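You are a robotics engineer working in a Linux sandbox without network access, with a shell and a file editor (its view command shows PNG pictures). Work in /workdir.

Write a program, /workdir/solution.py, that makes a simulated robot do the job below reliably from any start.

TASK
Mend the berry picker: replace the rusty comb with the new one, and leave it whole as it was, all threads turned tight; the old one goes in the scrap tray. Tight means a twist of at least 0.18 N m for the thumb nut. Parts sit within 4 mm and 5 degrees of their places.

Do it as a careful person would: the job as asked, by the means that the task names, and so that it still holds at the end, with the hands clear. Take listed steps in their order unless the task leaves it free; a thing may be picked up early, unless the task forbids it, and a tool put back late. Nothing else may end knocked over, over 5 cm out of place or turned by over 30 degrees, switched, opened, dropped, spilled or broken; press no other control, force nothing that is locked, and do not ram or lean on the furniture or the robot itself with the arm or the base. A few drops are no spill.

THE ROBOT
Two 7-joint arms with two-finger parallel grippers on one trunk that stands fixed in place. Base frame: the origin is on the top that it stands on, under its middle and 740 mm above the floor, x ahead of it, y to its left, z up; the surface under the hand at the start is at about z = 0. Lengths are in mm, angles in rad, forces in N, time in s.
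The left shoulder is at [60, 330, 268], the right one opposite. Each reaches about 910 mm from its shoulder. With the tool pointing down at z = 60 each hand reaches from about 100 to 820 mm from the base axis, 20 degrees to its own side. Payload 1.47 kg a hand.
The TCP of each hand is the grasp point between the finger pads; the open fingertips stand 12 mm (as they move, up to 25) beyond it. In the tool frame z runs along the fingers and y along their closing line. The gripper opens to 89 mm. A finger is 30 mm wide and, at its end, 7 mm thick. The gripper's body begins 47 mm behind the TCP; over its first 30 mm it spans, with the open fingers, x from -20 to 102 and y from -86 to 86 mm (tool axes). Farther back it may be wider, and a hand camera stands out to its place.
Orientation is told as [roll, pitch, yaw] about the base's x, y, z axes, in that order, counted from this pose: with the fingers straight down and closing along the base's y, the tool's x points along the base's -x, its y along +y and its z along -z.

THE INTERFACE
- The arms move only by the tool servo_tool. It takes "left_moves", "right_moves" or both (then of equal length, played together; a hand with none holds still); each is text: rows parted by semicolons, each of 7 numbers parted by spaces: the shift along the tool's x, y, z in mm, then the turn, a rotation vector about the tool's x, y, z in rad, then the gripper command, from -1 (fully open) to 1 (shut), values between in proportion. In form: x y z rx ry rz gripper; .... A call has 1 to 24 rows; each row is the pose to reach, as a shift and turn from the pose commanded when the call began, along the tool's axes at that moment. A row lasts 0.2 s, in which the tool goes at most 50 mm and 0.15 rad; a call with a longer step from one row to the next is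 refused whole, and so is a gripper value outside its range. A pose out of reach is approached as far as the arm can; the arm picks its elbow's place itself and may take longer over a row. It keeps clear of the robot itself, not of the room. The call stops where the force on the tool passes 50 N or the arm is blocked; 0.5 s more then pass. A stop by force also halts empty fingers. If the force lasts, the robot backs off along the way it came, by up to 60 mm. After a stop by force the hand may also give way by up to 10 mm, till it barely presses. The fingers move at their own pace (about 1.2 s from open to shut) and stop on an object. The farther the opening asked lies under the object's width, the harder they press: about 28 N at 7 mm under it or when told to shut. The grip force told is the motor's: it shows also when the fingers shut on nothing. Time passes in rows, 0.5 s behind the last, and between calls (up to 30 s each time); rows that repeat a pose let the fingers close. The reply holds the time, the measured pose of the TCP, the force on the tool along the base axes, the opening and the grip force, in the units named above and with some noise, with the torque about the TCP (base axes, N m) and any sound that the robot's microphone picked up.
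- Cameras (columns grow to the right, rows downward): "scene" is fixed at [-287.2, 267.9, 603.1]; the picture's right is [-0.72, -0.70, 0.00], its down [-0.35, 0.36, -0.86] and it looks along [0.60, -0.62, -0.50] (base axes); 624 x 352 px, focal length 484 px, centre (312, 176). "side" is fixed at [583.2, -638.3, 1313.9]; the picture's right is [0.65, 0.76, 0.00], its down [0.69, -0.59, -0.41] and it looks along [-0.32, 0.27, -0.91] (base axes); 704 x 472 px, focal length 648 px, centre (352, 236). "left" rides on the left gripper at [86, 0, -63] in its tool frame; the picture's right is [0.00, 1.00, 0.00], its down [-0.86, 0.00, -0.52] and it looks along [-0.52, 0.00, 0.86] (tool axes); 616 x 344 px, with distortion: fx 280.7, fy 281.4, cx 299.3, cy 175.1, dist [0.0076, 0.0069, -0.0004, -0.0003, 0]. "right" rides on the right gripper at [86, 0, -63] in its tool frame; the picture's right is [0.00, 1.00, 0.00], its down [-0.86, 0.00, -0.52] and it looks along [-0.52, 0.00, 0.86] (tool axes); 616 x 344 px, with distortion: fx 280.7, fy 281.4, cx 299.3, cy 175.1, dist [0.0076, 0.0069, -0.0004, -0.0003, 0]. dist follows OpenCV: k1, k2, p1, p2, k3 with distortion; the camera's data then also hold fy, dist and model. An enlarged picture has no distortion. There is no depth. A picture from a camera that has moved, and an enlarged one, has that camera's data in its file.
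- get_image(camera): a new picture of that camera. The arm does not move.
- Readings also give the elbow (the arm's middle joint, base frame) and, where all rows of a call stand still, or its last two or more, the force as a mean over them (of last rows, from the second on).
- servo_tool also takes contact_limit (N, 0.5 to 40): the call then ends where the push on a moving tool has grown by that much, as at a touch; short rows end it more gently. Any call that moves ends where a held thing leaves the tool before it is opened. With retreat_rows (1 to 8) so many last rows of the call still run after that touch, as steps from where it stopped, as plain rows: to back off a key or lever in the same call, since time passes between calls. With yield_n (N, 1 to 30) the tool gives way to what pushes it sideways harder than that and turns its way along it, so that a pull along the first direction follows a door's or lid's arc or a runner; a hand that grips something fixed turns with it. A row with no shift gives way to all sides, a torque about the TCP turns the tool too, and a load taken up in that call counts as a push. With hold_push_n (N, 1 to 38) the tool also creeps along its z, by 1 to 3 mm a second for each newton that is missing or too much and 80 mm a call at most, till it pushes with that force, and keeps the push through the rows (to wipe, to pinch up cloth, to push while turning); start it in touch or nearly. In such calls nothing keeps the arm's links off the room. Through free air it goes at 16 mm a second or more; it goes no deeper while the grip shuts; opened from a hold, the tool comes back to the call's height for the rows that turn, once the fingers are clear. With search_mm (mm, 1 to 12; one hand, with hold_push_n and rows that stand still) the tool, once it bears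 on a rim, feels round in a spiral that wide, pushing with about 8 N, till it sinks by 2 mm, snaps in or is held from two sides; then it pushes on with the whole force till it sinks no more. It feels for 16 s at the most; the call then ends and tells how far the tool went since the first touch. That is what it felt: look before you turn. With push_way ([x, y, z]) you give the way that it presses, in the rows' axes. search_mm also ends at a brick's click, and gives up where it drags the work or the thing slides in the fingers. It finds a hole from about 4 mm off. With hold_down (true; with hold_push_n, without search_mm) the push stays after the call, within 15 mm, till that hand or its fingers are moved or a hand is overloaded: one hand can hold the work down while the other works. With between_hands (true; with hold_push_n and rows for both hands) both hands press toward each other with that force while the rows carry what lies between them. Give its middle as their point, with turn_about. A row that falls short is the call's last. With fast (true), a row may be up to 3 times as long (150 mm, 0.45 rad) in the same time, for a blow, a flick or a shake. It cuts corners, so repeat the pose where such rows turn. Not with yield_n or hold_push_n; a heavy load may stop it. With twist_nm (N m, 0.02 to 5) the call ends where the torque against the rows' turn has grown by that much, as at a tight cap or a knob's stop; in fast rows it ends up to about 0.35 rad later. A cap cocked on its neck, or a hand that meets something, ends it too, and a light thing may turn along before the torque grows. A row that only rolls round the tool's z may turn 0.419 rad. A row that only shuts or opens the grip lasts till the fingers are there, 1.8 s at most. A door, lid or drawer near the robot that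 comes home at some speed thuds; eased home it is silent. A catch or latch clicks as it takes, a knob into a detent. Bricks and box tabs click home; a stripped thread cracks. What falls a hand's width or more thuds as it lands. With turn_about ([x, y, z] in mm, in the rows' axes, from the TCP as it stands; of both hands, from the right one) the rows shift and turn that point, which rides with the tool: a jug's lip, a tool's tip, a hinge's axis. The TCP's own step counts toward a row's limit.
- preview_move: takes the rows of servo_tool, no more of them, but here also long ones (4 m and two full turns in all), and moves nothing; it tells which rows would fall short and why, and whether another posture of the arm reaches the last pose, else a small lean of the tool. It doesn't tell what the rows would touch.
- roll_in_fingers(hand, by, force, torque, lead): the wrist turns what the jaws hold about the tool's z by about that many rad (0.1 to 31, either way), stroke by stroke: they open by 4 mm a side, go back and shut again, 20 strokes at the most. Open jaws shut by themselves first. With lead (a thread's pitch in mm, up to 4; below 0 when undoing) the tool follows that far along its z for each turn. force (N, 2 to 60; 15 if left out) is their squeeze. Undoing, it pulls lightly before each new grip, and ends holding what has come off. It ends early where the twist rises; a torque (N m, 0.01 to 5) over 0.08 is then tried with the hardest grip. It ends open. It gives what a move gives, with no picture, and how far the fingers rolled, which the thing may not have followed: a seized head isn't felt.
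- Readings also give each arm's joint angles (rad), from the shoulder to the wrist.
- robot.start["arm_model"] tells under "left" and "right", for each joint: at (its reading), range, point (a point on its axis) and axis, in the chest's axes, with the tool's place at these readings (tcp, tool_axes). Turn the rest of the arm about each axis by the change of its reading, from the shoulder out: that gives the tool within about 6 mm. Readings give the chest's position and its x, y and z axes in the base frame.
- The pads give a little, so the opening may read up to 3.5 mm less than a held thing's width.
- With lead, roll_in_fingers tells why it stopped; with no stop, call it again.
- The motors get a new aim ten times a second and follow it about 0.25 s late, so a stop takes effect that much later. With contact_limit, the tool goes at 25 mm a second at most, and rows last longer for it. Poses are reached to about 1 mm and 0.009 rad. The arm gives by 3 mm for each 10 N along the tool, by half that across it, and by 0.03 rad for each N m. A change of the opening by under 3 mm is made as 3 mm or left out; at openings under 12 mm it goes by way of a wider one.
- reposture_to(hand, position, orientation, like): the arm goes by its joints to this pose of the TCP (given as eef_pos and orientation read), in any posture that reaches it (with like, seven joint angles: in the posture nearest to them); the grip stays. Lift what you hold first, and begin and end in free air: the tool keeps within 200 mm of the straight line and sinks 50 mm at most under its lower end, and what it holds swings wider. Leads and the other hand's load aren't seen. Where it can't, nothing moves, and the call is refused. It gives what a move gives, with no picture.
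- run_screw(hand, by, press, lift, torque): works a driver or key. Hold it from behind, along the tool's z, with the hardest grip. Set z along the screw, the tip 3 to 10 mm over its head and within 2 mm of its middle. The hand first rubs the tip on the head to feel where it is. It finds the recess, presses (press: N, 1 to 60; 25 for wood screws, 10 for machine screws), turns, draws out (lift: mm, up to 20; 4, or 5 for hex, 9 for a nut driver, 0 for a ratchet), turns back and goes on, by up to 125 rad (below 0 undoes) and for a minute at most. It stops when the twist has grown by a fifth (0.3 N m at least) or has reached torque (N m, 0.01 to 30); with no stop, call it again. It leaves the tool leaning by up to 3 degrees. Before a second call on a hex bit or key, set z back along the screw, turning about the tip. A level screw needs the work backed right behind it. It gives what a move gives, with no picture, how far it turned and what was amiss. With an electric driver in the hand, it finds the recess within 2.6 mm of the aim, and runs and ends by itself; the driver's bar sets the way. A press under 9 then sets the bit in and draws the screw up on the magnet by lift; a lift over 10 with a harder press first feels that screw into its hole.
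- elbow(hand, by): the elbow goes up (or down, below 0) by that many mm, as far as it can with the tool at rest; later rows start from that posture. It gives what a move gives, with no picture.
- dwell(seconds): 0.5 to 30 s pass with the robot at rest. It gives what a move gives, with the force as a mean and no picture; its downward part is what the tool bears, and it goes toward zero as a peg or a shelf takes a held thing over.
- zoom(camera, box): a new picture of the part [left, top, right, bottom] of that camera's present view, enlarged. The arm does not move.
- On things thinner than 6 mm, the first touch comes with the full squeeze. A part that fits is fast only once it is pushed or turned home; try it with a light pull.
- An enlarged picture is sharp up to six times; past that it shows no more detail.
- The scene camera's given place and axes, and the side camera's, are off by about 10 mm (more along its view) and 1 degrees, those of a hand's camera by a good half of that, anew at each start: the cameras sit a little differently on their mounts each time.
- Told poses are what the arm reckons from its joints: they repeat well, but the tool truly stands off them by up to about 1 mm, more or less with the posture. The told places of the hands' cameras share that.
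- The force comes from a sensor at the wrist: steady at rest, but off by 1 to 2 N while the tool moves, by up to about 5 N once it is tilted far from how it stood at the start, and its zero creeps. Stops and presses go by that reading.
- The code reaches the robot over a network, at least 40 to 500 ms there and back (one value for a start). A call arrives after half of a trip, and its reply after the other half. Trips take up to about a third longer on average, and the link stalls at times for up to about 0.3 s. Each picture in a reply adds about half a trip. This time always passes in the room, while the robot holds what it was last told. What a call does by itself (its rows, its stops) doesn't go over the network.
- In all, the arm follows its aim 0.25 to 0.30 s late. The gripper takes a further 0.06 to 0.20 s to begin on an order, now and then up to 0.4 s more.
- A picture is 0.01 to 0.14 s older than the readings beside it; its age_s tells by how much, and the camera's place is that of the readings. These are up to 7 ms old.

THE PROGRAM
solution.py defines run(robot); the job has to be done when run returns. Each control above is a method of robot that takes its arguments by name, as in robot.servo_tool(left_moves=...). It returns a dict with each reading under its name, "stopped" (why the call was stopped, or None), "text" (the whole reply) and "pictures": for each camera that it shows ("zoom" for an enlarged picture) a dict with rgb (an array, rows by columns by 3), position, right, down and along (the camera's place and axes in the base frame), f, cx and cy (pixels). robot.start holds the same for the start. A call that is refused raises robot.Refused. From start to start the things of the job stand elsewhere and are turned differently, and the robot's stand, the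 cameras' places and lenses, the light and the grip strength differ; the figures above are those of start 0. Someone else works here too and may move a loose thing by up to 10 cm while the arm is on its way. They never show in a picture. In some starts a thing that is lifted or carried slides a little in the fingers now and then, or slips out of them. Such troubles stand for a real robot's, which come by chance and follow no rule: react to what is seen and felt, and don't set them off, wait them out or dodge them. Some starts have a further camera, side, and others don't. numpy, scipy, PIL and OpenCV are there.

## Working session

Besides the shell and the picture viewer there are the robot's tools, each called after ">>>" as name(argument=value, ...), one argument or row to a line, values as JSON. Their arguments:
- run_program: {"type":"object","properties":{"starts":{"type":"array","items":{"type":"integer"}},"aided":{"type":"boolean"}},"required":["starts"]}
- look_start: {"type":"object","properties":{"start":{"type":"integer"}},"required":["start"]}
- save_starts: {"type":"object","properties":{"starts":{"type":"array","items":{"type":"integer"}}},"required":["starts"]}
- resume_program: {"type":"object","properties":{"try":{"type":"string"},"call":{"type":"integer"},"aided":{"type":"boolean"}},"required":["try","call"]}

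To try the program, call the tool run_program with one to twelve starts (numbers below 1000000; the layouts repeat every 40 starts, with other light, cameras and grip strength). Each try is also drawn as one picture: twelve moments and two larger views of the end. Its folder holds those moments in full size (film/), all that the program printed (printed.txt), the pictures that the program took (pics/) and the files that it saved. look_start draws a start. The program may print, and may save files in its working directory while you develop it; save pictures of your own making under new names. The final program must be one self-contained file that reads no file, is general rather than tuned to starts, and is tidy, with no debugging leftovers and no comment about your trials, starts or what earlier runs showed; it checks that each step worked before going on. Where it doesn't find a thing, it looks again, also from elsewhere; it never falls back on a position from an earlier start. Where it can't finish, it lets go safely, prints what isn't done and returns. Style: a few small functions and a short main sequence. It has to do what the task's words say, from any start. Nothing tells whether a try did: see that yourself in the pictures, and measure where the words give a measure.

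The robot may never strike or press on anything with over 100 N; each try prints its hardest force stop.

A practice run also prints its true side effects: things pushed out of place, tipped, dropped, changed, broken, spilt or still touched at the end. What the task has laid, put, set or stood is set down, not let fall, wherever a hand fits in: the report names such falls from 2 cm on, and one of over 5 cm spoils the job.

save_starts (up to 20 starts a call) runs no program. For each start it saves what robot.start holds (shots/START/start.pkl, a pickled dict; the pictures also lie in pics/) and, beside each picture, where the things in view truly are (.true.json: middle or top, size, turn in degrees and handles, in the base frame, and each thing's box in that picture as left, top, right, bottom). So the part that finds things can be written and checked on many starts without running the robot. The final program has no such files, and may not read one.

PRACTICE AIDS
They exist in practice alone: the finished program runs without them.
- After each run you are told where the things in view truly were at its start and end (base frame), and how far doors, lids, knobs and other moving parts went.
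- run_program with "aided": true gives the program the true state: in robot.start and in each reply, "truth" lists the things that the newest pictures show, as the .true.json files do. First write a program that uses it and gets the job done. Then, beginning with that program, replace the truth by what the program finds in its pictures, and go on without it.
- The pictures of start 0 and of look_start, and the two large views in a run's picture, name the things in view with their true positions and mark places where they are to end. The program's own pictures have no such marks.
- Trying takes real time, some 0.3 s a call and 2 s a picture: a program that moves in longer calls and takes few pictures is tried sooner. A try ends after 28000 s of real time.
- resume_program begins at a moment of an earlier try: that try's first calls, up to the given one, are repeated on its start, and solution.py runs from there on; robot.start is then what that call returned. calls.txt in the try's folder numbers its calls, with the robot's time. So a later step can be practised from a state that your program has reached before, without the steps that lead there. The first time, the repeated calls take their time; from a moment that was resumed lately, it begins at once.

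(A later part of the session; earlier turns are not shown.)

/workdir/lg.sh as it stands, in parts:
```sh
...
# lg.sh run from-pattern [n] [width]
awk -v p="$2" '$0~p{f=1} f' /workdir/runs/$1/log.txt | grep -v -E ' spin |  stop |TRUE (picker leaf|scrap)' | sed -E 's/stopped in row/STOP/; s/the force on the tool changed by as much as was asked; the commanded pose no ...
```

```bash
cd /workdir; for s in 62 44 75; do echo "== $s"; grep -E 'slide|turned|TROUBLE|in hand picker|TRUE picker sole|STEP|step' runs/027_start$s/log.txt | sed -E 's/stopped in row/STOP/; s/the force on the tool changed by as much as was asked; the commanded pose now lies.*//; s/, / /g; s/ +/ /g' | cut -c1-190; done
```

```text
== 62
 1 1.5 TRUE picker sole (265.0 250.0 49.0) -90.0 0
 66 102.5 TRUE picker sole (265.0 249.0 49.0) -90.0 0
 67 103.7 TRUE picker sole (265.0 249.0 50.0) -90.0 0
 70 104.9 in hand picker [[1.19 0.33 0.75] [1.19 0.42 0.75]] [245.0 249.1 148.0] [0.005 -0.004 -3.141] F[0.0 -0.6 -6.2] T[0.09 -0.01 -0.01] w22.1 g28.0 
 71 106.5 TRUE picker sole (262.0 249.0 58.0) -90.0 5
 72 107.4 TRUE picker sole (278.0 250.0 59.0) -90.0 5
 73 108.5 TRUE picker sole (278.0 250.0 79.0) -90.0 5
 74 113.9 TRUE picker sole (252.0 249.0 79.0) 89.0 5
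 75 115.4 TRUE picker sole (253.0 249.0 65.0) 90.0 5
 76 117.8 TRUE picker sole (254.0 248.0 63.0) 90.0 5
 77 119.0 TRUE picker sole (253.0 248.0 63.0) 90.0 5
 78 119.9 TRUE picker sole (252.0 246.0 76.0) 90.0 5
 79 122.3 TRUE picker sole (251.0 247.0 64.0) 90.0 5
 80 124.1 TRUE picker sole (252.0 247.0 63.0) 90.0 5
 81 125.3 TRUE picker sole (252.0 246.0 63.0) 90.0 5
 82 126.3 TRUE picker sole (253.0 249.0 76.0) 90.0 5
 83 127.8 TRUE picker sole (252.0 250.0 63.0) 90.0 5
 84 131.1 TRUE picker sole (253.0 251.0 55.0) 90.0 5
 86 134.1 TRUE picker sole (253.0 250.0 57.0) 90.0 5
 87 137.1 TRUE picker sole (270.0 250.0 57.0) 90.0 5
 88 138.3 slide False (array([309.83 250.82 -3.14]) np.float64(4.730489433987032)) [299.5 249.7 153.1] [0.003 0.094 0.0] F[-1.3 -0.7 -6.4] T[0.16 0.05 -0.02] w22.1 g27.8 
 89 140.1 TRUE picker sole (264.0 251.0 53.0) 90.0 0
 90 142.6 TRUE picker sole (265.0 251.0 49.0) 90.0 0
 91 143.8 TRUE picker sole (264.0 251.0 49.0) 90.0 0
 103 154.4 turned True [309.84 250.57 -3.14] [310.61 249.36 3.14] 0.0
 124 176.9 TRUE picker sole (264.0 250.0 50.0) 90.0 0
 125 178.1 TRUE picker sole (264.0 251.0 51.0) 90.0 0
 128 179.3 in hand picker [[0.23 0.61 0.25] [-0.02 0.51 0.25]] [284.8 250.8 148.2] [-0.009 0.0 0.002] F[0.0 -0.7 -6.5] T[0.1 -0.01 -0.01] w22.1 g28.3 
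 129 180.9 TRUE picker sole (268.0 251.0 59.0) 90.0 5
 130 182.7 TRUE picker sole (250.0 251.0 59.0) 90.0 5
 131 183.6 TRUE picker sole (251.0 251.0 79.0) 90.0 5
 132 189.8 TRUE picker sole (278.0 251.0 79.0) -90.0 5
 133 191.3 TRUE picker sole (278.0 250.0 66.0) -90.0 5
 134 195.0 TRUE picker sole (278.0 250.0 55.0) -90.0 5
 136 197.2 TRUE picker sole (278.0 250.0 57.0) -90.0 5
 137 200.6 TRUE picker sole (260.0 250.0 58.0) -90.0 6
 138 201.8 TRUE picker sole (260.0 250.0 58.0) -90.0 5
 138 201.8 slide False (array([219.29 250.25 0. ]) np.float64(4.873257441548503)) [230.5 249.5 152.8] [-0.004 0.093 3.14] F[2.0 0.0 -5.1] T[0.1 -0.26 0.01] w22.1 g27.5 
 139 202.9 TRUE picker sole (264.0 251.0 53.0) -90.0 0
 140 205.3 TRUE picker sole (264.0 251.0 49.0) -90.0 0
 153 216.1 turned True [219.79 250.28 -0. ] [219.84 250.39 0. ] 0.0
 174 238.6 TRUE picker sole (265.0 250.0 50.0) -90.0 0
 175 239.8 TRUE picker sole (264.0 250.0 51.0) -90.0 0
 178 241.0 in hand picker [[-0.48 0.26 -0.25] [-0.48 0.36 -0.25]] [244.9 250.2 147.8] [0.002 0.002 -3.142] F[0.1 -0.6 -6.1] T[0.08 0.02 0.0] w22.1 g27.9 
 179 242.6 TRUE picker sole (261.0 251.0 57.0) -90.0 5
 180 243.7 TRUE picker sole (278.0 251.0 59.0) -90.0 5
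 181 244.8 TRUE picker sole (278.0 251.0 77.0) -90.0 5
 182 250.1 TRUE picker sole (251.0 252.0 79.0) 90.0 5
 183 251.7 TRUE picker sole (251.0 251.0 65.0) 90.0 5
 184 255.3 TRUE picker sole (251.0 251.0 55.0) 90.0 5
 186 257.5 TRUE picker sole (251.0 251.0 57.0) 90.0 5
 187 260.8 TRUE picker sole (270.0 251.0 58.0) 90.0 5
 188 262.0 slide False (array([310.58 250.67 -3.14]) np.float64(4.843755069237062)) [298.8 250.3 152.3] [-0.001 0.092 0.0] F[-1.5 0.0 -5.6] T[0.07 0.14 0.01] w22.1 g27.6 
 189 262.9 TRUE picker sole (266.0 251.0 53.0) 90.0 0
 190 265.4 TRUE picker sole (265.0 250.0 49.0) 90.0 0
 203 276.2 turned True [310.98 249.85 -3.14] [310.11 250.26 3.14] 0.0
 225 299.7 TRUE picker sole (265.0 250.0 51.0) 90.0 0
 228 300.9 in hand picker [[-0.23 -0.48 -0.25] [-0.61 -0.39 -0.26]] [285.7 249.8 148.2] [0.002 0.007 -0.001] F[-0.3 -0.5 -6.1] T[0.06 -0.07 -0.01] w22.1 g28.4 
 229 302.6 TRUE picker sole (269.0 250.0 59.0) 90.0 4
 230 303.7 TRUE picker sole (254.0 250.0 58.0) 90.0 4
 231 304.8 TRUE picker sole (253.0 250.0 78.0) 90.0 4
 232 310.2 TRUE picker sole (279.0 250.0 77.0) -90.0 5
 233 311.7 TRUE picker sole (279.0 250.0 65.0) -90.0 5
 234 315.3 TRUE picker sole (280.0 249.0 55.0) -90.0 5
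 236 317.5 TRUE picker sole (280.0 249.0 57.0) -90.0 5
 237 320.9 TRUE picker sole (260.0 249.0 58.0) -90.0 5
 238 322.1 slide False (array([220.21 249.25 0. ]) np.float64(5.402007632877655)) [230.1 249.3 152.9] [0.002 0.101 3.141] F[1.7 -1.3 -6.1] T[-0.07 -0.31 0.01] w22.1 g27.7 
 239 323.2 TRUE picker sole (264.0 249.0 52.0) -90.0 0
 240 325.5 TRUE picker sole (266.0 250.0 49.0) -90.0 0
 241 326.7 TRUE picker sole (266.0 249.0 49.0) -90.0 0
 253 336.2 turned True [220.84 249.14 -0. ] [220.86 249.73 0. ] 0.0
 persist(step arm_for(step arm other) table part)
== 44
 1 1.6 TRUE picker sole (265.0 250.0 49.0) -90.0 0
 66 113.7 TRUE picker sole (265.0 250.0 50.0) -90.0 0
 67 115.1 TRUE picker sole (265.0 250.0 51.0) -90.0 0
 70 116.5 in hand picker [[-1.12 -1.49 -0.27] [-1.12 -1.53 -0.27]] [244.5 250.6 147.9] [0.007 0.005 -3.138] F[-0.3 -0.2 -5.9] T[0.03 -0.04 0.0] w22.1 g27.9 
 71 118.8 TRUE picker sole (262.0 250.0 57.0) -90.0 5
 72 120.2 TRUE picker sole (278.0 251.0 59.0) -90.0 4
 73 121.4 TRUE picker sole (278.0 250.0 78.0) -90.0 4
 74 127.0 TRUE picker sole (251.0 252.0 78.0) 90.0 5
 75 128.7 TRUE picker sole (251.0 251.0 65.0) 90.0 4
 76 130.9 TRUE picker sole (252.0 252.0 63.0) 90.0 4
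 78 133.6 TRUE picker sole (251.0 248.0 76.0) 90.0 5
 79 135.3 TRUE picker sole (252.0 249.0 64.0) 90.0 5
 80 137.4 TRUE picker sole (252.0 248.0 63.0) 90.0 5
 82 139.9 TRUE picker sole (252.0 253.0 76.0) 90.0 4
 83 141.7 TRUE picker sole (252.0 253.0 63.0) 90.0 4
 84 143.9 TRUE picker sole (253.0 254.0 62.0) 90.0 4
 85 145.2 TRUE picker sole (253.0 254.0 63.0) 90.0 4
 86 146.3 TRUE picker sole (252.0 246.0 75.0) 90.0 4
 87 148.1 TRUE picker sole (252.0 246.0 63.0) 90.0 4
 88 150.3 TRUE picker sole (252.0 246.0 62.0) 90.0 4
 90 153.1 TRUE picker sole (253.0 255.0 76.0) 90.0 4
 91 154.8 TRUE picker sole (253.0 255.0 63.0) 90.0 4
 92 156.9 TRUE picker sole (253.0 256.0 62.0) 90.0 3
 93 158.3 TRUE picker sole (253.0 255.0 63.0) 90.0 3
 94 159.5 TRUE picker sole (253.0 256.0 62.0) 90.0 4
 95 161.7 TRUE picker sole (254.0 257.0 61.0) 90.0 3
 96 163.0 TRUE picker sole (253.0 257.0 61.0) 90.0 3
 97 164.7 TRUE picker sole (256.0 256.0 59.0) 90.0 6
 98 166.0 TRUE picker sole (257.0 256.0 59.0) 90.0 7
 108 174.9 turned False [305.59 253.2 3.08] [309.11 250.84 3.14] 6.25
 108 174.9 TROUBLE the picker does not sit in its frame [284.5 253.9 196.0] [0.0 0.009 -0.049] F[-0.3 0.1 0.1] T[-0.01 -0.05 -0.01] w42.0 g0.2 
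 128 201.1 TRUE picker sole (255.0 261.0 59.0) 86.0 5
 129 202.4 TRUE picker sole (256.0 258.0 60.0) 86.0 4
 131 205.2 TRUE picker sole (255.0 258.0 61.0) 86.0 4
 133 205.2 TRUE picker sole (256.0 258.0 61.0) 86.0 4
 133 205.2 in hand picker [[3.35 0.93 -1.51] [5.61 0.96 -1.52]] [281.0 254.2 154.2] [0.004 -0.003 -0.064] F[-0.4 -0.1 -5.0] T[0.04 -0.12 -0.01] w22.1 g27.8 
 134 207.6 TRUE picker sole (262.0 255.0 67.0) 88.0 8
 135 208.9 TRUE picker sole (245.0 255.0 67.0) 88.0 8
 136 210.1 TRUE picker sole (245.0 255.0 87.0) 88.0 8
 137 211.2 TRUE picker sole (249.0 250.0 80.0) 91.0 8
 138 212.9 TRUE picker sole (249.0 250.0 68.0) 91.0 8
 139 215.2 TRUE picker sole (250.0 250.0 66.0) 91.0 8
 140 216.6 TRUE picker sole (250.0 249.0 66.0) 91.0 8
 141 217.8 TRUE picker sole (248.0 246.0 78.0) 91.0 9
 142 219.6 TRUE picker sole (247.0 247.0 66.0) 91.0 9
 143 222.5 TRUE picker sole (248.0 248.0 61.0) 91.0 8
 145 225.3 TRUE picker sole (248.0 248.0 63.0) 91.0 8
 146 229.3 TRUE picker sole (273.0 248.0 65.0) 91.0 9
 147 230.7 TRUE picker sole (272.0 248.0 64.0) 91.0 9
 147 230.7 slide False (array([313.77 250.03 3.14]) np.float64(9.080029464524728)) [306.6 247.9 154.9] [0.004 0.095 0.028] F[-1.2 1.9 -5.0] T[0.25 0.07 -0.09] w22.1 g27.6 
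 148 231.9 TRUE picker sole (268.0 249.0 55.0) 91.0 4
 149 234.6 TRUE picker sole (268.0 249.0 53.0) 90.0 3
 151 237.5 TRUE picker sole (265.0 249.0 49.0) 90.0 0
 162 247.8 turned True [309.62 249.87 -3.14] [309.11 250.84 3.14] 0.0
 181 272.8 TRUE picker sole (265.0 249.0 50.0) 90.0 0
 182 274.1 TRUE picker sole (266.0 250.0 51.0) 90.0 0
 185 275.5 in hand picker [[0.75 0.26 -0.25] [0.75 0.23 -0.25]] [284.7 250.1 147.9] [0.0 -0.005 0.002] F[-0.7 -0.2 -6.0] T[0.03 -0.11 -0.01] w22.1 g27.9 
 186 277.8 TRUE picker sole (268.0 250.0 59.0) 90.0 6
 187 278.9 TRUE picker sole (252.0 249.0 59.0) 90.0 5
 188 280.0 TRUE picker sole (251.0 249.0 78.0) 90.0 5
 189 285.6 TRUE picker sole (279.0 250.0 78.0) -90.0 5
 190 287.3 TRUE picker sole (279.0 250.0 66.0) -90.0 5
 191 291.1 TRUE picker sole (279.0 251.0 55.0) -90.0 5
 192 292.5 TRUE picker sole (278.0 251.0 55.0) -90.0 5
 193 293.7 TRUE picker sole (279.0 250.0 57.0) -90.0 5
 194 297.1 TRUE picker sole (260.0 250.0 57.0) -90.0 6
 195 298.5 TRUE picker sole (260.0 250.0 57.0) -90.0 5
 195 298.5 slide False (array([218.2 249.85 0. ]) np.float64(4.230048472057689)) [229.9 250.4 151.6] [0.002 0.089 -3.14] F[2.1 -0.4 -6.1] T[-0.05 -0.36 0.0] w22.1 g28.0 
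 196 299.8 TRUE picker sole (264.0 250.0 53.0) -90.0 0
 197 302.5 TRUE picker sole (264.0 250.0 49.0) -90.0 0
 210 315.5 turned True [219. 250.58 -0. ] [219.74 249.98 0. ] 0.0
 230 342.2 TRUE picker sole (265.0 251.0 49.0) -90.0 0
 235 346.2 in hand picker [[-0.99 -0.47 -0.75] [-0.86 -0.45 -0.75]] [245.2 250.7 147.6] [0.0 0.0 -3.142] F[-0.3 -0.3 -5.9] T[0.04 -0.04 -0.02] w22.1 g27.2 
 236 348.6 TRUE picker sole (261.0 250.0 57.0) -90.0 5
 237 350.0 TRUE picker sole (278.0 250.0 59.0) -90.0 5
 238 351.2 TRUE picker sole (278.0 250.0 77.0) -90.0 5
 239 356.8 TRUE picker sole (250.0 252.0 78.0) 90.0 5
 240 358.6 TRUE picker sole (251.0 251.0 65.0) 90.0 5
 242 362.4 TRUE picker sole (251.0 252.0 63.0) 90.0 4
 243 363.6 TRUE picker sole (251.0 247.0 76.0) 90.0 5
 244 365.5 TRUE picker sole (251.0 248.0 63.0) 90.0 5
 245 367.6 TRUE picker sole (252.0 247.0 62.0) 90.0 5
 246 369.0 TRUE picker sole (251.0 247.0 63.0) 90.0 4
 247 370.2 TRUE picker sole (252.0 252.0 76.0) 90.0 4
 248 372.0 TRUE picker sole (252.0 253.0 64.0) 90.0 4
 249 374.2 TRUE picker sole (252.0 254.0 63.0) 90.0 4
 251 376.7 TRUE picker sole (252.0 247.0 75.0) 90.0 4
 252 378.4 TRUE picker sole (253.0 247.0 63.0) 90.0 4
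 253 380.5 TRUE picker sole (253.0 246.0 62.0) 90.0 4
 255 383.0 TRUE picker sole (253.0 253.0 75.0) 90.0 4
 256 384.9 TRUE picker sole (253.0 253.0 63.0) 90.0 4
 257 386.9 TRUE picker sole (253.0 255.0 62.0) 90.0 3
 258 388.3 TRUE picker sole (253.0 254.0 62.0) 90.0 3
 260 391.8 TRUE picker sole (255.0 257.0 60.0) 90.0 3
 262 394.9 TRUE picker sole (257.0 255.0 59.0) 90.0 6
 263 396.2 TRUE picker sole (258.0 255.0 59.0) 90.0 7
 284 429.3 turned False [306.41 252.72 3.08] [309.19 250.74 3.14] 6.25
 284 429.3 TROUBLE the picker does not sit in its frame [284.4 253.3 195.4] [-0.009 0.0 -0.045] F[-0.2 -0.1 0.4] T[0.02 -0.03 -0.02] w41.5 g0.0 
 306 457.9 TRUE picker sole (255.0 260.0 59.0) 87.0 5
 307 459.0 TRUE picker sole (257.0 258.0 61.0) 86.0 3
 308 460.4 TRUE picker sole (256.0 257.0 61.0) 87.0 4
 311 461.7 in hand picker [[2.24 1.05 -2.0] [4.23 1.16 -1.99]] [281.5 254.6 153.9] [0.0 0.002 -0.059] F[-0.7 -0.1 -5.5] T[0.08 -0.12 -0.01] w22.1 g28.2 
 312 464.1 TRUE picker sole (263.0 253.0 66.0) 88.0 8
 313 465.5 TRUE picker sole (247.0 255.0 68.0) 88.0 8
 314 466.7 TRUE picker sole (247.0 255.0 86.0) 88.0 8
 315 467.9 TRUE picker sole (249.0 249.0 80.0) 91.0 8
 316 469.6 TRUE picker sole (249.0 249.0 68.0) 91.0 8
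 317 473.1 TRUE picker sole (250.0 249.0 59.0) 91.0 7
 319 475.6 TRUE picker sole (249.0 249.0 62.0) 91.0 8
 320 479.6 TRUE picker sole (272.0 249.0 62.0) 91.0 8
 321 480.9 slide False (array([313.02 250.84 3.14]) np.float64(7.321301932477638)) [304.8 249.6 152.7] [0.0 0.092 0.016] F[-3.0 -0.5 -5.8] T[0.1 0.19 -0.19] w22.1 g27.5 
 322 482.1 TRUE picker sole (267.0 249.0 55.0) 91.0 3
 323 484.7 TRUE picker sole (267.0 250.0 51.0) 91.0 2
 324 486.0 TRUE picker sole (267.0 250.0 52.0) 91.0 3
 325 487.8 TRUE picker sole (266.0 250.0 49.0) 90.0 0
 336 498.5 turned True [309.95 250.74 -3.14] [309.19 250.74 3.14] 0.0
 357 526.3 TRUE picker sole (266.0 249.0 50.0) 90.0 0
 361 529.0 in hand picker [[1.62 0.13 -0.01] [1.62 0.13 -0.01]] [285.3 250.3 147.9] [0.002 -0.007 0.002] F[-0.7 -0.1 -6.0] T[0.03 -0.11 -0.02] w22.1 g28.3 
 362 531.4 TRUE picker sole (269.0 250.0 58.0) 90.0 6
 363 532.6 TRUE picker sole (252.0 250.0 60.0) 90.0 5
 364 533.8 TRUE picker sole (251.0 250.0 78.0) 90.0 5
 365 539.4 TRUE picker sole (279.0 251.0 79.0) -89.0 5
 366 541.3 TRUE picker sole (280.0 250.0 66.0) -90.0 5
 368 546.6 TRUE picker sole (280.0 251.0 55.0) -90.0 5
 369 547.8 TRUE picker sole (280.0 250.0 57.0) -90.0 5
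 370 551.5 TRUE picker sole (259.0 250.0 58.0) -90.0 6
 371 552.9 TRUE picker sole (260.0 250.0 58.0) -90.0 6
 371 552.9 slide False (array([217.99 250.44 0. ]) np.float64(5.145395904777359)) [229.0 250.5 152.7] [-0.002 0.089 -3.14] F[1.6 0.4 -5.6] T[0.02 -0.37 -0.01] w22.1 g28.1 
 372 554.3 TRUE picker sole (264.0 251.0 53.0) -90.0 0
 373 556.9 TRUE picker sole (264.0 251.0 49.0) -90.0 0
 386 570.0 turned True [219.3 251.76 0. ] [219.88 250.3 0. ] 0.0
 persist(step arm_for(step arm other) table part)
== 75
 1 1.4 TRUE picker sole (265.0 250.0 49.0) -90.0 0
 63 102.3 TRUE picker sole (265.0 250.0 50.0) -90.0 0
 64 103.5 TRUE picker sole (265.0 250.0 51.0) -90.0 0
 67 104.8 in hand picker [[-0.61 -0.6 -0.25] [-0.86 -0.51 -0.25]] [245.2 249.9 147.7] [0.0 0.0 -3.142] F[0.0 -0.2 -6.5] T[0.03 -0.01 -0.01] w21.8 g28.0 
 68 106.7 TRUE picker sole (262.0 249.0 58.0) -90.0 5
 69 107.9 TRUE picker sole (279.0 251.0 60.0) -90.0 5
 70 109.0 TRUE picker sole (279.0 249.0 78.0) -90.0 5
 71 114.5 TRUE picker sole (249.0 251.0 79.0) 90.0 5
 72 116.1 TRUE picker sole (250.0 251.0 66.0) 90.0 5
 73 118.4 TRUE picker sole (250.0 253.0 63.0) 90.0 5
 74 119.7 TRUE picker sole (250.0 252.0 63.0) 90.0 5
 75 120.8 TRUE picker sole (250.0 248.0 76.0) 90.0 5
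 76 122.4 TRUE picker sole (251.0 248.0 63.0) 90.0 5
 77 124.5 TRUE picker sole (251.0 247.0 63.0) 90.0 5
 79 126.8 TRUE picker sole (249.0 252.0 76.0) 90.0 5
 80 128.4 TRUE picker sole (250.0 253.0 64.0) 90.0 5
 81 130.4 TRUE picker sole (250.0 254.0 63.0) 90.0 5
 82 131.7 TRUE picker sole (250.0 254.0 64.0) 90.0 5
 83 132.9 TRUE picker sole (250.0 246.0 75.0) 90.0 5
 84 134.5 TRUE picker sole (250.0 247.0 64.0) 90.0 5
 85 136.5 TRUE picker sole (251.0 246.0 63.0) 90.0 4
 87 138.8 TRUE picker sole (251.0 254.0 75.0) 90.0 4
 88 140.4 TRUE picker sole (251.0 254.0 64.0) 90.0 4
 89 142.3 TRUE picker sole (251.0 255.0 63.0) 90.0 4
 91 144.7 TRUE picker sole (251.0 255.0 64.0) 90.0 4
 92 147.0 TRUE picker sole (252.0 257.0 62.0) 90.0 4
 93 148.3 TRUE picker sole (251.0 256.0 62.0) 90.0 4
 94 149.9 TRUE picker sole (254.0 256.0 59.0) 90.0 6
 95 151.2 TRUE picker sole (254.0 256.0 59.0) 89.0 7
 105 159.3 turned False [304.49 252.56 3.08] [309.85 250.14 3.14] 5.0
 105 159.3 TROUBLE the picker does not sit in its frame [282.4 253.3 196.1] [-0.002 -0.002 -0.058] F[0.0 0.1 -0.4] T[-0.02 -0.01 0.0] w42.2 g0.0 
 123 180.6 TRUE picker sole (253.0 261.0 59.0) 86.0 5
 124 181.6 TRUE picker sole (254.0 258.0 61.0) 86.0 4
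 125 182.9 TRUE picker sole (254.0 258.0 61.0) 86.0 3
 128 184.2 in hand picker [[3.18 1.53 -2.27] [4.77 1.55 -2.27]] [280.1 254.3 153.1] [-0.002 -0.004 -0.066] F[0.3 -0.1 -5.9] T[0.06 -0.09 0.0] w21.8 g28.0 
 129 186.2 TRUE picker sole (260.0 256.0 66.0) 87.0 8
 130 188.0 TRUE picker sole (242.0 257.0 68.0) 87.0 9
 131 189.2 TRUE picker sole (243.0 256.0 87.0) 87.0 9
 132 190.4 TRUE picker sole (248.0 250.0 83.0) 91.0 8
 133 192.0 TRUE picker sole (248.0 250.0 70.0) 91.0 8
 134 194.6 TRUE picker sole (248.0 251.0 66.0) 91.0 8
 135 196.0 TRUE picker sole (248.0 250.0 66.0) 91.0 8
 136 197.0 TRUE picker sole (248.0 246.0 79.0) 91.0 8
 137 198.7 TRUE picker sole (248.0 246.0 68.0) 91.0 8
 138 200.8 TRUE picker sole (248.0 246.0 67.0) 91.0 8
 139 202.1 TRUE picker sole (248.0 245.0 67.0) 91.0 8
 140 203.1 TRUE picker sole (249.0 251.0 79.0) 91.0 8
 141 204.9 TRUE picker sole (249.0 250.0 67.0) 91.0 8
 142 206.8 TRUE picker sole (249.0 251.0 67.0) 91.0 8
 143 208.1 TRUE picker sole (248.0 251.0 67.0) 91.0 8
 144 209.2 TRUE picker sole (248.0 243.0 79.0) 91.0 8
 145 211.6 TRUE picker sole (249.0 244.0 67.0) 91.0 8
 146 213.6 TRUE picker sole (249.0 243.0 66.0) 91.0 8
 148 215.9 TRUE picker sole (248.0 252.0 79.0) 91.0 8
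 149 217.6 TRUE picker sole (249.0 252.0 67.0) 91.0 8
 150 219.5 TRUE picker sole (249.0 253.0 66.0) 91.0 8
 153 223.8 TRUE picker sole (249.0 254.0 65.0) 91.0 7
 154 225.1 TRUE picker sole (249.0 253.0 66.0) 91.0 7
 155 226.8 TRUE picker sole (252.0 256.0 59.0) 92.0 7
 166 236.1 turned False [302.71 254.83 3.11] [309.85 250.14 3.14] 5.0
 166 236.1 TROUBLE the picker does not sit in its frame [280.3 255.0 196.6] [-0.003 -0.002 -0.019] F[0.1 -0.1 -0.3] T[0.02 0.0 0.01] w42.2 g0.0 
 184 257.4 TRUE picker sole (251.0 262.0 60.0) 89.0 6
 185 258.4 TRUE picker sole (254.0 258.0 61.0) 88.0 3
 186 259.7 TRUE picker sole (253.0 258.0 61.0) 88.0 3
 189 261.0 in hand picker [[1.49 1.57 -2.01] [3.03 1.56 -2.02]] [277.6 255.3 153.3] [-0.002 -0.007 -0.03] F[0.7 -0.2 -5.7] T[0.05 -0.01 0.0] w21.8 g28.6 
 190 263.1 TRUE picker sole (257.0 256.0 66.0) 89.0 8
 191 264.3 TRUE picker sole (240.0 256.0 67.0) 89.0 9
 192 265.4 TRUE picker sole (241.0 256.0 86.0) 89.0 9
 193 266.4 TRUE picker sole (247.0 250.0 82.0) 91.0 9
 194 268.1 TRUE picker sole (248.0 249.0 68.0) 91.0 9
 195 270.4 TRUE picker sole (248.0 250.0 66.0) 91.0 9
 196 271.7 TRUE picker sole (248.0 250.0 67.0) 91.0 9
 197 272.7 TRUE picker sole (248.0 247.0 79.0) 91.0 8
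 199 276.7 TRUE picker sole (248.0 246.0 66.0) 91.0 8
 200 278.0 TRUE picker sole (249.0 245.0 66.0) 91.0 8
 201 279.0 TRUE picker sole (248.0 250.0 79.0) 91.0 8
 202 280.6 TRUE picker sole (248.0 250.0 67.0) 91.0 8
 203 282.5 TRUE picker sole (249.0 251.0 66.0) 91.0 8
 205 284.8 TRUE picker sole (249.0 244.0 79.0) 91.0 8
 207 288.5 TRUE picker sole (250.0 243.0 66.0) 91.0 7
 208 289.8 TRUE picker sole (249.0 243.0 66.0) 91.0 7
 209 290.9 TRUE picker sole (248.0 251.0 79.0) 91.0 8
 214 298.8 TRUE picker sole (249.0 253.0 65.0) 91.0 7
 216 301.5 TRUE picker sole (251.0 255.0 59.0) 91.0 7
 227 310.7 turned False [301.25 254.22 3.11] [309.85 250.14 3.14] 5.25
 227 310.7 TROUBLE the picker does not sit in its frame [279.3 254.0 195.7] [-0.003 0.0 -0.019] F[0.1 -0.3 -0.3] T[0.05 0.01 0.02] w42.2 g0.0 
 245 332.3 TRUE picker sole (249.0 261.0 59.0) 88.0 5
 246 333.3 TRUE picker sole (252.0 257.0 61.0) 88.0 3
 247 334.6 TRUE picker sole (251.0 257.0 61.0) 88.0 3
 250 335.9 in hand picker [[3.0 1.81 -2.27] [4.52 1.77 -2.28]] [276.9 254.9 153.2] [-0.003 -0.006 -0.033] F[-0.2 0.0 -5.7] T[0.06 -0.14 0.01] w21.8 g27.7 
 251 338.0 TRUE picker sole (257.0 255.0 67.0) 89.0 9
 252 339.1 TRUE picker sole (239.0 255.0 68.0) 89.0 9
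 253 340.3 TRUE picker sole (239.0 255.0 87.0) 89.0 9
 254 341.5 TRUE picker sole (247.0 249.0 82.0) 91.0 9
 255 343.1 TRUE picker sole (248.0 249.0 69.0) 91.0 9
 258 347.9 TRUE picker sole (247.0 246.0 79.0) 91.0 9
 259 349.5 TRUE picker sole (248.0 247.0 68.0) 91.0 9
 263 355.5 TRUE picker sole (249.0 249.0 66.0) 91.0 8
 264 358.6 TRUE picker sole (249.0 250.0 60.0) 91.0 8
 266 360.9 TRUE picker sole (249.0 249.0 63.0) 91.0 8
 267 364.6 TRUE picker sole (273.0 250.0 63.0) 91.0 9
 268 365.9 TRUE picker sole (272.0 250.0 63.0) 91.0 8
 268 365.9 slide False (array([315.12 252.14 3.14]) np.float64(7.191101322952051)) [306.3 250.8 152.3] [-0.002 0.09 0.016] F[-2.5 0.2 -4.8] T[-0.03 0.23 -0.15] w21.8 g28.3 
 269 366.9 TRUE picker sole (268.0 250.0 55.0) 91.0 3
 270 369.5 TRUE picker sole (267.0 250.0 52.0) 91.0 3
 272 372.4 TRUE picker sole (265.0 250.0 49.0) 91.0 0
 283 381.4 turned True [309.91 250.98 -3.13] [309.85 250.14 3.14] 0.0
 304 406.2 TRUE picker sole (265.0 250.0 50.0) 91.0 0
 305 407.5 TRUE picker sole (265.0 250.0 51.0) 91.0 0
 308 408.8 in hand picker [[-0.55 0.79 0.75] [-0.82 0.77 0.75]] [284.4 250.8 148.9] [-0.005 0.0 0.016] F[-0.2 -1.2 -6.8] T[-0.17 0.0 -0.04] w21.8 g28.3 
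 309 410.8 TRUE picker sole (269.0 251.0 58.0) 90.0 4
 310 411.8 TRUE picker sole (252.0 251.0 59.0) 90.0 5
 311 412.8 TRUE picker sole (252.0 251.0 78.0) 90.0 5
 312 418.3 TRUE picker sole (279.0 252.0 78.0) -89.0 5
 313 419.9 TRUE picker sole (278.0 252.0 66.0) -90.0 5
 314 422.2 TRUE picker sole (278.0 253.0 63.0) -90.0 4
 316 424.6 TRUE picker sole (278.0 253.0 75.0) -89.0 5
 317 426.2 TRUE picker sole (278.0 253.0 63.0) -89.0 5
 318 428.2 TRUE picker sole (278.0 254.0 63.0) -89.0 5
 320 430.6 TRUE picker sole (278.0 249.0 75.0) -90.0 5
 321 432.2 TRUE picker sole (278.0 249.0 63.0) -90.0 5
 322 434.2 TRUE picker sole (277.0 247.0 62.0) -90.0 5
 323 435.5 TRUE picker sole (278.0 248.0 63.0) -90.0 5
 324 436.5 TRUE picker sole (278.0 255.0 75.0) -90.0 4
 325 438.1 TRUE picker sole (277.0 255.0 64.0) -90.0 4
 326 440.0 TRUE picker sole (277.0 256.0 63.0) -90.0 4
 327 441.3 TRUE picker sole (278.0 256.0 63.0) -90.0 4
 328 442.4 TRUE picker sole (278.0 246.0 75.0) -89.0 4
 329 444.0 TRUE picker sole (277.0 247.0 63.0) -89.0 4
 330 446.2 TRUE picker sole (276.0 245.0 61.0) -89.0 4
 331 447.5 TRUE picker sole (277.0 246.0 62.0) -89.0 4
 334 452.5 TRUE picker sole (275.0 246.0 59.0) -89.0 6
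 335 453.8 TRUE picker sole (274.0 246.0 59.0) -89.0 7
 345 461.9 turned False [223.21 248.63 -0.04] [219.91 249.98 0.01] 5.0
 345 461.9 TROUBLE the picker does not sit in its frame [246.6 247.9 195.9] [0.003 -0.002 3.109] F[0.3 0.0 -0.3] T[-0.01 0.02 0.02] w42.2 g0.0 
 363 483.4 TRUE picker sole (276.0 241.0 59.0) -93.0 6
 364 484.5 TRUE picker sole (274.0 241.0 60.0) -92.0 5
 365 485.8 TRUE picker sole (274.0 243.0 61.0) -93.0 5
 368 487.1 in hand picker [[0.99 0.72 -1.0] [4.3 0.81 -1.01]] [248.5 247.0 153.8] [0.004 -0.004 3.094] F[-0.6 -0.5 -4.9] T[-0.13 0.08 0.01] w22.6 g27.9 
 369 489.0 TRUE picker sole (269.0 248.0 67.0) -91.0 9
 370 490.2 TRUE picker sole (286.0 247.0 67.0) -91.0 9
 371 491.4 TRUE picker sole (286.0 248.0 86.0) -91.0 9
 372 492.5 TRUE picker sole (283.0 253.0 81.0) -88.0 9
 373 494.2 TRUE picker sole (282.0 253.0 69.0) -87.0 9
 374 497.0 TRUE picker sole (283.0 252.0 62.0) -87.0 9
 375 498.3 TRUE picker sole (282.0 253.0 63.0) -87.0 9
 376 499.5 TRUE picker sole (282.0 255.0 79.0) -87.0 9
 377 501.1 TRUE picker sole (282.0 256.0 68.0) -87.0 9
 378 503.4 TRUE picker sole (281.0 258.0 67.0) -87.0 8
 379 504.6 TRUE picker sole (281.0 257.0 67.0) -87.0 8
 380 505.7 TRUE picker sole (281.0 252.0 79.0) -87.0 8
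 381 507.3 TRUE picker sole (282.0 252.0 67.0) -87.0 8
 382 510.2 TRUE picker sole (282.0 252.0 61.0) -87.0 8
 384 512.6 TRUE picker sole (282.0 252.0 63.0) -87.0 8
 385 516.4 TRUE picker sole (259.0 251.0 65.0) -87.0 9
 386 517.7 TRUE picker sole (259.0 251.0 65.0) -88.0 9
 386 517.7 slide False (array([216.32 247.89 0.01]) np.float64(9.111338390308191)) [225.3 249.6 155.6] [0.001 0.094 -3.098] F[1.7 -0.2 -6.1] T[0.1 -0.19 -0.09] w21.8 g27.9 
 387 518.7 TRUE picker sole (265.0 250.0 56.0) -89.0 4
 388 520.9 TRUE picker sole (264.0 250.0 54.0) -89.0 4
 390 523.5 TRUE picker sole (264.0 250.0 54.0) -89.0 5
 401 532.6 turned True [214.01 249.3 0.02] [219.91 249.98 0.01] 0.0
 401 532.6 TROUBLE the picker does not sit in its frame [241.0 250.5 196.2] [-0.005 -0.007 -3.108] F[-0.2 -0.2 -0.4] T[0.02 -0.04 0.02] w42.2 g0.1 
 424 559.9 TRUE picker sole (264.0 250.0 55.0) -89.0 4
 425 561.2 TRUE picker sole (264.0 250.0 56.0) -89.0 4
 428 562.5 in hand picker [[0.8 -0.42 -0.75] [0.81 -0.39 -0.75]] [239.0 249.5 148.3] [0.002 -0.002 -3.126] F[-0.5 -0.1 -6.5] T[0.0 -0.06 0.02] w21.8 g27.6 
 429 564.6 TRUE picker sole (259.0 251.0 64.0) -89.0 9
 430 565.8 TRUE picker sole (276.0 250.0 64.0) -89.0 10
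 431 566.9 TRUE picker sole (277.0 250.0 82.0) -89.0 9
 432 567.9 TRUE picker sole (283.0 251.0 82.0) -89.0 9
 433 569.5 TRUE picker sole (283.0 251.0 70.0) -89.0 9
 434 572.8 TRUE picker sole (281.0 251.0 62.0) -89.0 9
 436 575.1 TRUE picker sole (282.0 251.0 65.0) -89.0 9
 437 579.4 TRUE picker sole (256.0 250.0 66.0) -90.0 10
 438 580.7 slide False (array([212.33 249.95 0.01]) np.float64(8.661688716321606)) [222.4 249.8 155.6] [0.0 0.098 -3.136] F[1.2 -0.2 -6.0] T[0.01 -0.28 -0.09] w21.8 g28.0 
 439 581.7 TRUE picker sole (261.0 251.0 56.0) -90.0 4
 440 584.0 TRUE picker sole (262.0 251.0 53.0) -90.0 4
 453 596.4 turned True [220.06 249.77 0. ] [219.91 249.98 0.01] 0.0
 472 619.0 TRUE picker sole (265.0 249.0 50.0) -90.0 0
 473 620.3 TRUE picker sole (265.0 251.0 51.0) -90.0 0
 476 621.6 in hand picker [[-0.09 -0.58 -0.5] [0.04 -0.51 -0.5]] [244.7 250.3 147.6] [0.002 0.0 -3.133] F[-0.5 -0.2 -6.1] T[0.01 -0.08 0.03] w21.8 g27.7 
 477 623.5 TRUE picker sole (262.0 250.0 58.0) -90.0 5
 478 624.7 TRUE picker sole (279.0 250.0 59.0) -90.0 5
 479 625.7 TRUE picker sole (278.0 249.0 77.0) -90.0 5
 480 631.1 TRUE picker sole (251.0 251.0 79.0) 90.0 5
 481 632.8 TRUE picker sole (252.0 251.0 66.0) 90.0 5
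 482 636.7 TRUE picker sole (251.0 251.0 55.0) 90.0 5
 484 639.0 TRUE picker sole (251.0 251.0 58.0) 90.0 5
 485 642.5 TRUE picker sole (270.0 250.0 58.0) 90.0 5
 486 643.7 slide False (array([311.79 249.48 3.14]) np.float64(4.752499963661023)) [299.8 249.8 151.9] [0.0 0.089 0.002] F[-0.9 -0.1 -6.5] T[-0.01 -0.01 0.01] w21.8 g28.1 
 487 644.9 TRUE picker sole (266.0 250.0 53.0) 90.0 0
 488 647.6 TRUE picker sole (265.0 250.0 49.0) 90.0 0
 490 650.5 TRUE picker sole (266.0 251.0 49.0) 90.0 0
 501 659.7 turned True [310.52 250.6 -3.14] [309.81 250.17 3.14] 0.0
 522 684.8 TRUE picker sole (265.0 250.0 50.0) 90.0 0
 523 686.0 TRUE picker sole (266.0 250.0 51.0) 90.0 0
 524 687.3 TRUE picker sole (265.0 250.0 51.0) 90.0 0
 526 687.3 in hand picker [[-0.54 1.07 0.49] [-0.41 1.01 0.49]] [285.9 250.4 148.0] [-0.005 0.004 0.009] F[-0.7 -0.5 -6.2] T[0.05 -0.13 0.02] w21.8 g28.0 
 527 689.2 TRUE picker sole (268.0 251.0 58.0) 90.0 5
 528 690.2 TRUE picker sole (253.0 251.0 58.0) 90.0 5
 530 696.9 TRUE picker sole (278.0 252.0 78.0) -90.0 5
 531 698.5 TRUE picker sole (278.0 252.0 65.0) -90.0 5
 533 702.2 TRUE picker sole (278.0 252.0 63.0) -90.0 4
 534 703.3 TRUE picker sole (279.0 253.0 76.0) -89.0 5
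 535 704.9 TRUE picker sole (279.0 253.0 64.0) -89.0 5
 536 707.0 TRUE picker sole (278.0 254.0 64.0) -89.0 5
 537 708.2 TRUE picker sole (279.0 254.0 63.0) -89.0 5
 538 709.4 TRUE picker sole (279.0 249.0 76.0) -90.0 5
 539 711.1 TRUE picker sole (280.0 249.0 64.0) -90.0 5
 540 714.5 TRUE picker sole (279.0 249.0 55.0) -90.0 5
 541 715.8 TRUE picker sole (279.0 250.0 55.0) -90.0 5
 542 716.9 TRUE picker sole (279.0 249.0 57.0) -90.0 5
 543 720.6 TRUE picker sole (260.0 249.0 57.0) -90.0 5
 544 721.9 slide False (array([220.48 248.17 -0. ]) np.float64(4.256184035698311)) [231.1 249.0 152.5] [0.002 0.098 3.142] F[1.1 -0.4 -6.1] T[-0.09 -0.21 0.02] w21.8 g27.7 
 545 723.0 TRUE picker sole (265.0 250.0 53.0) -90.0 0
 559 737.5 turned True [220.26 249.48 0. ] [220.71 250.42 0. ] 0.0
 persist(step arm_for(step arm other) table part)
```

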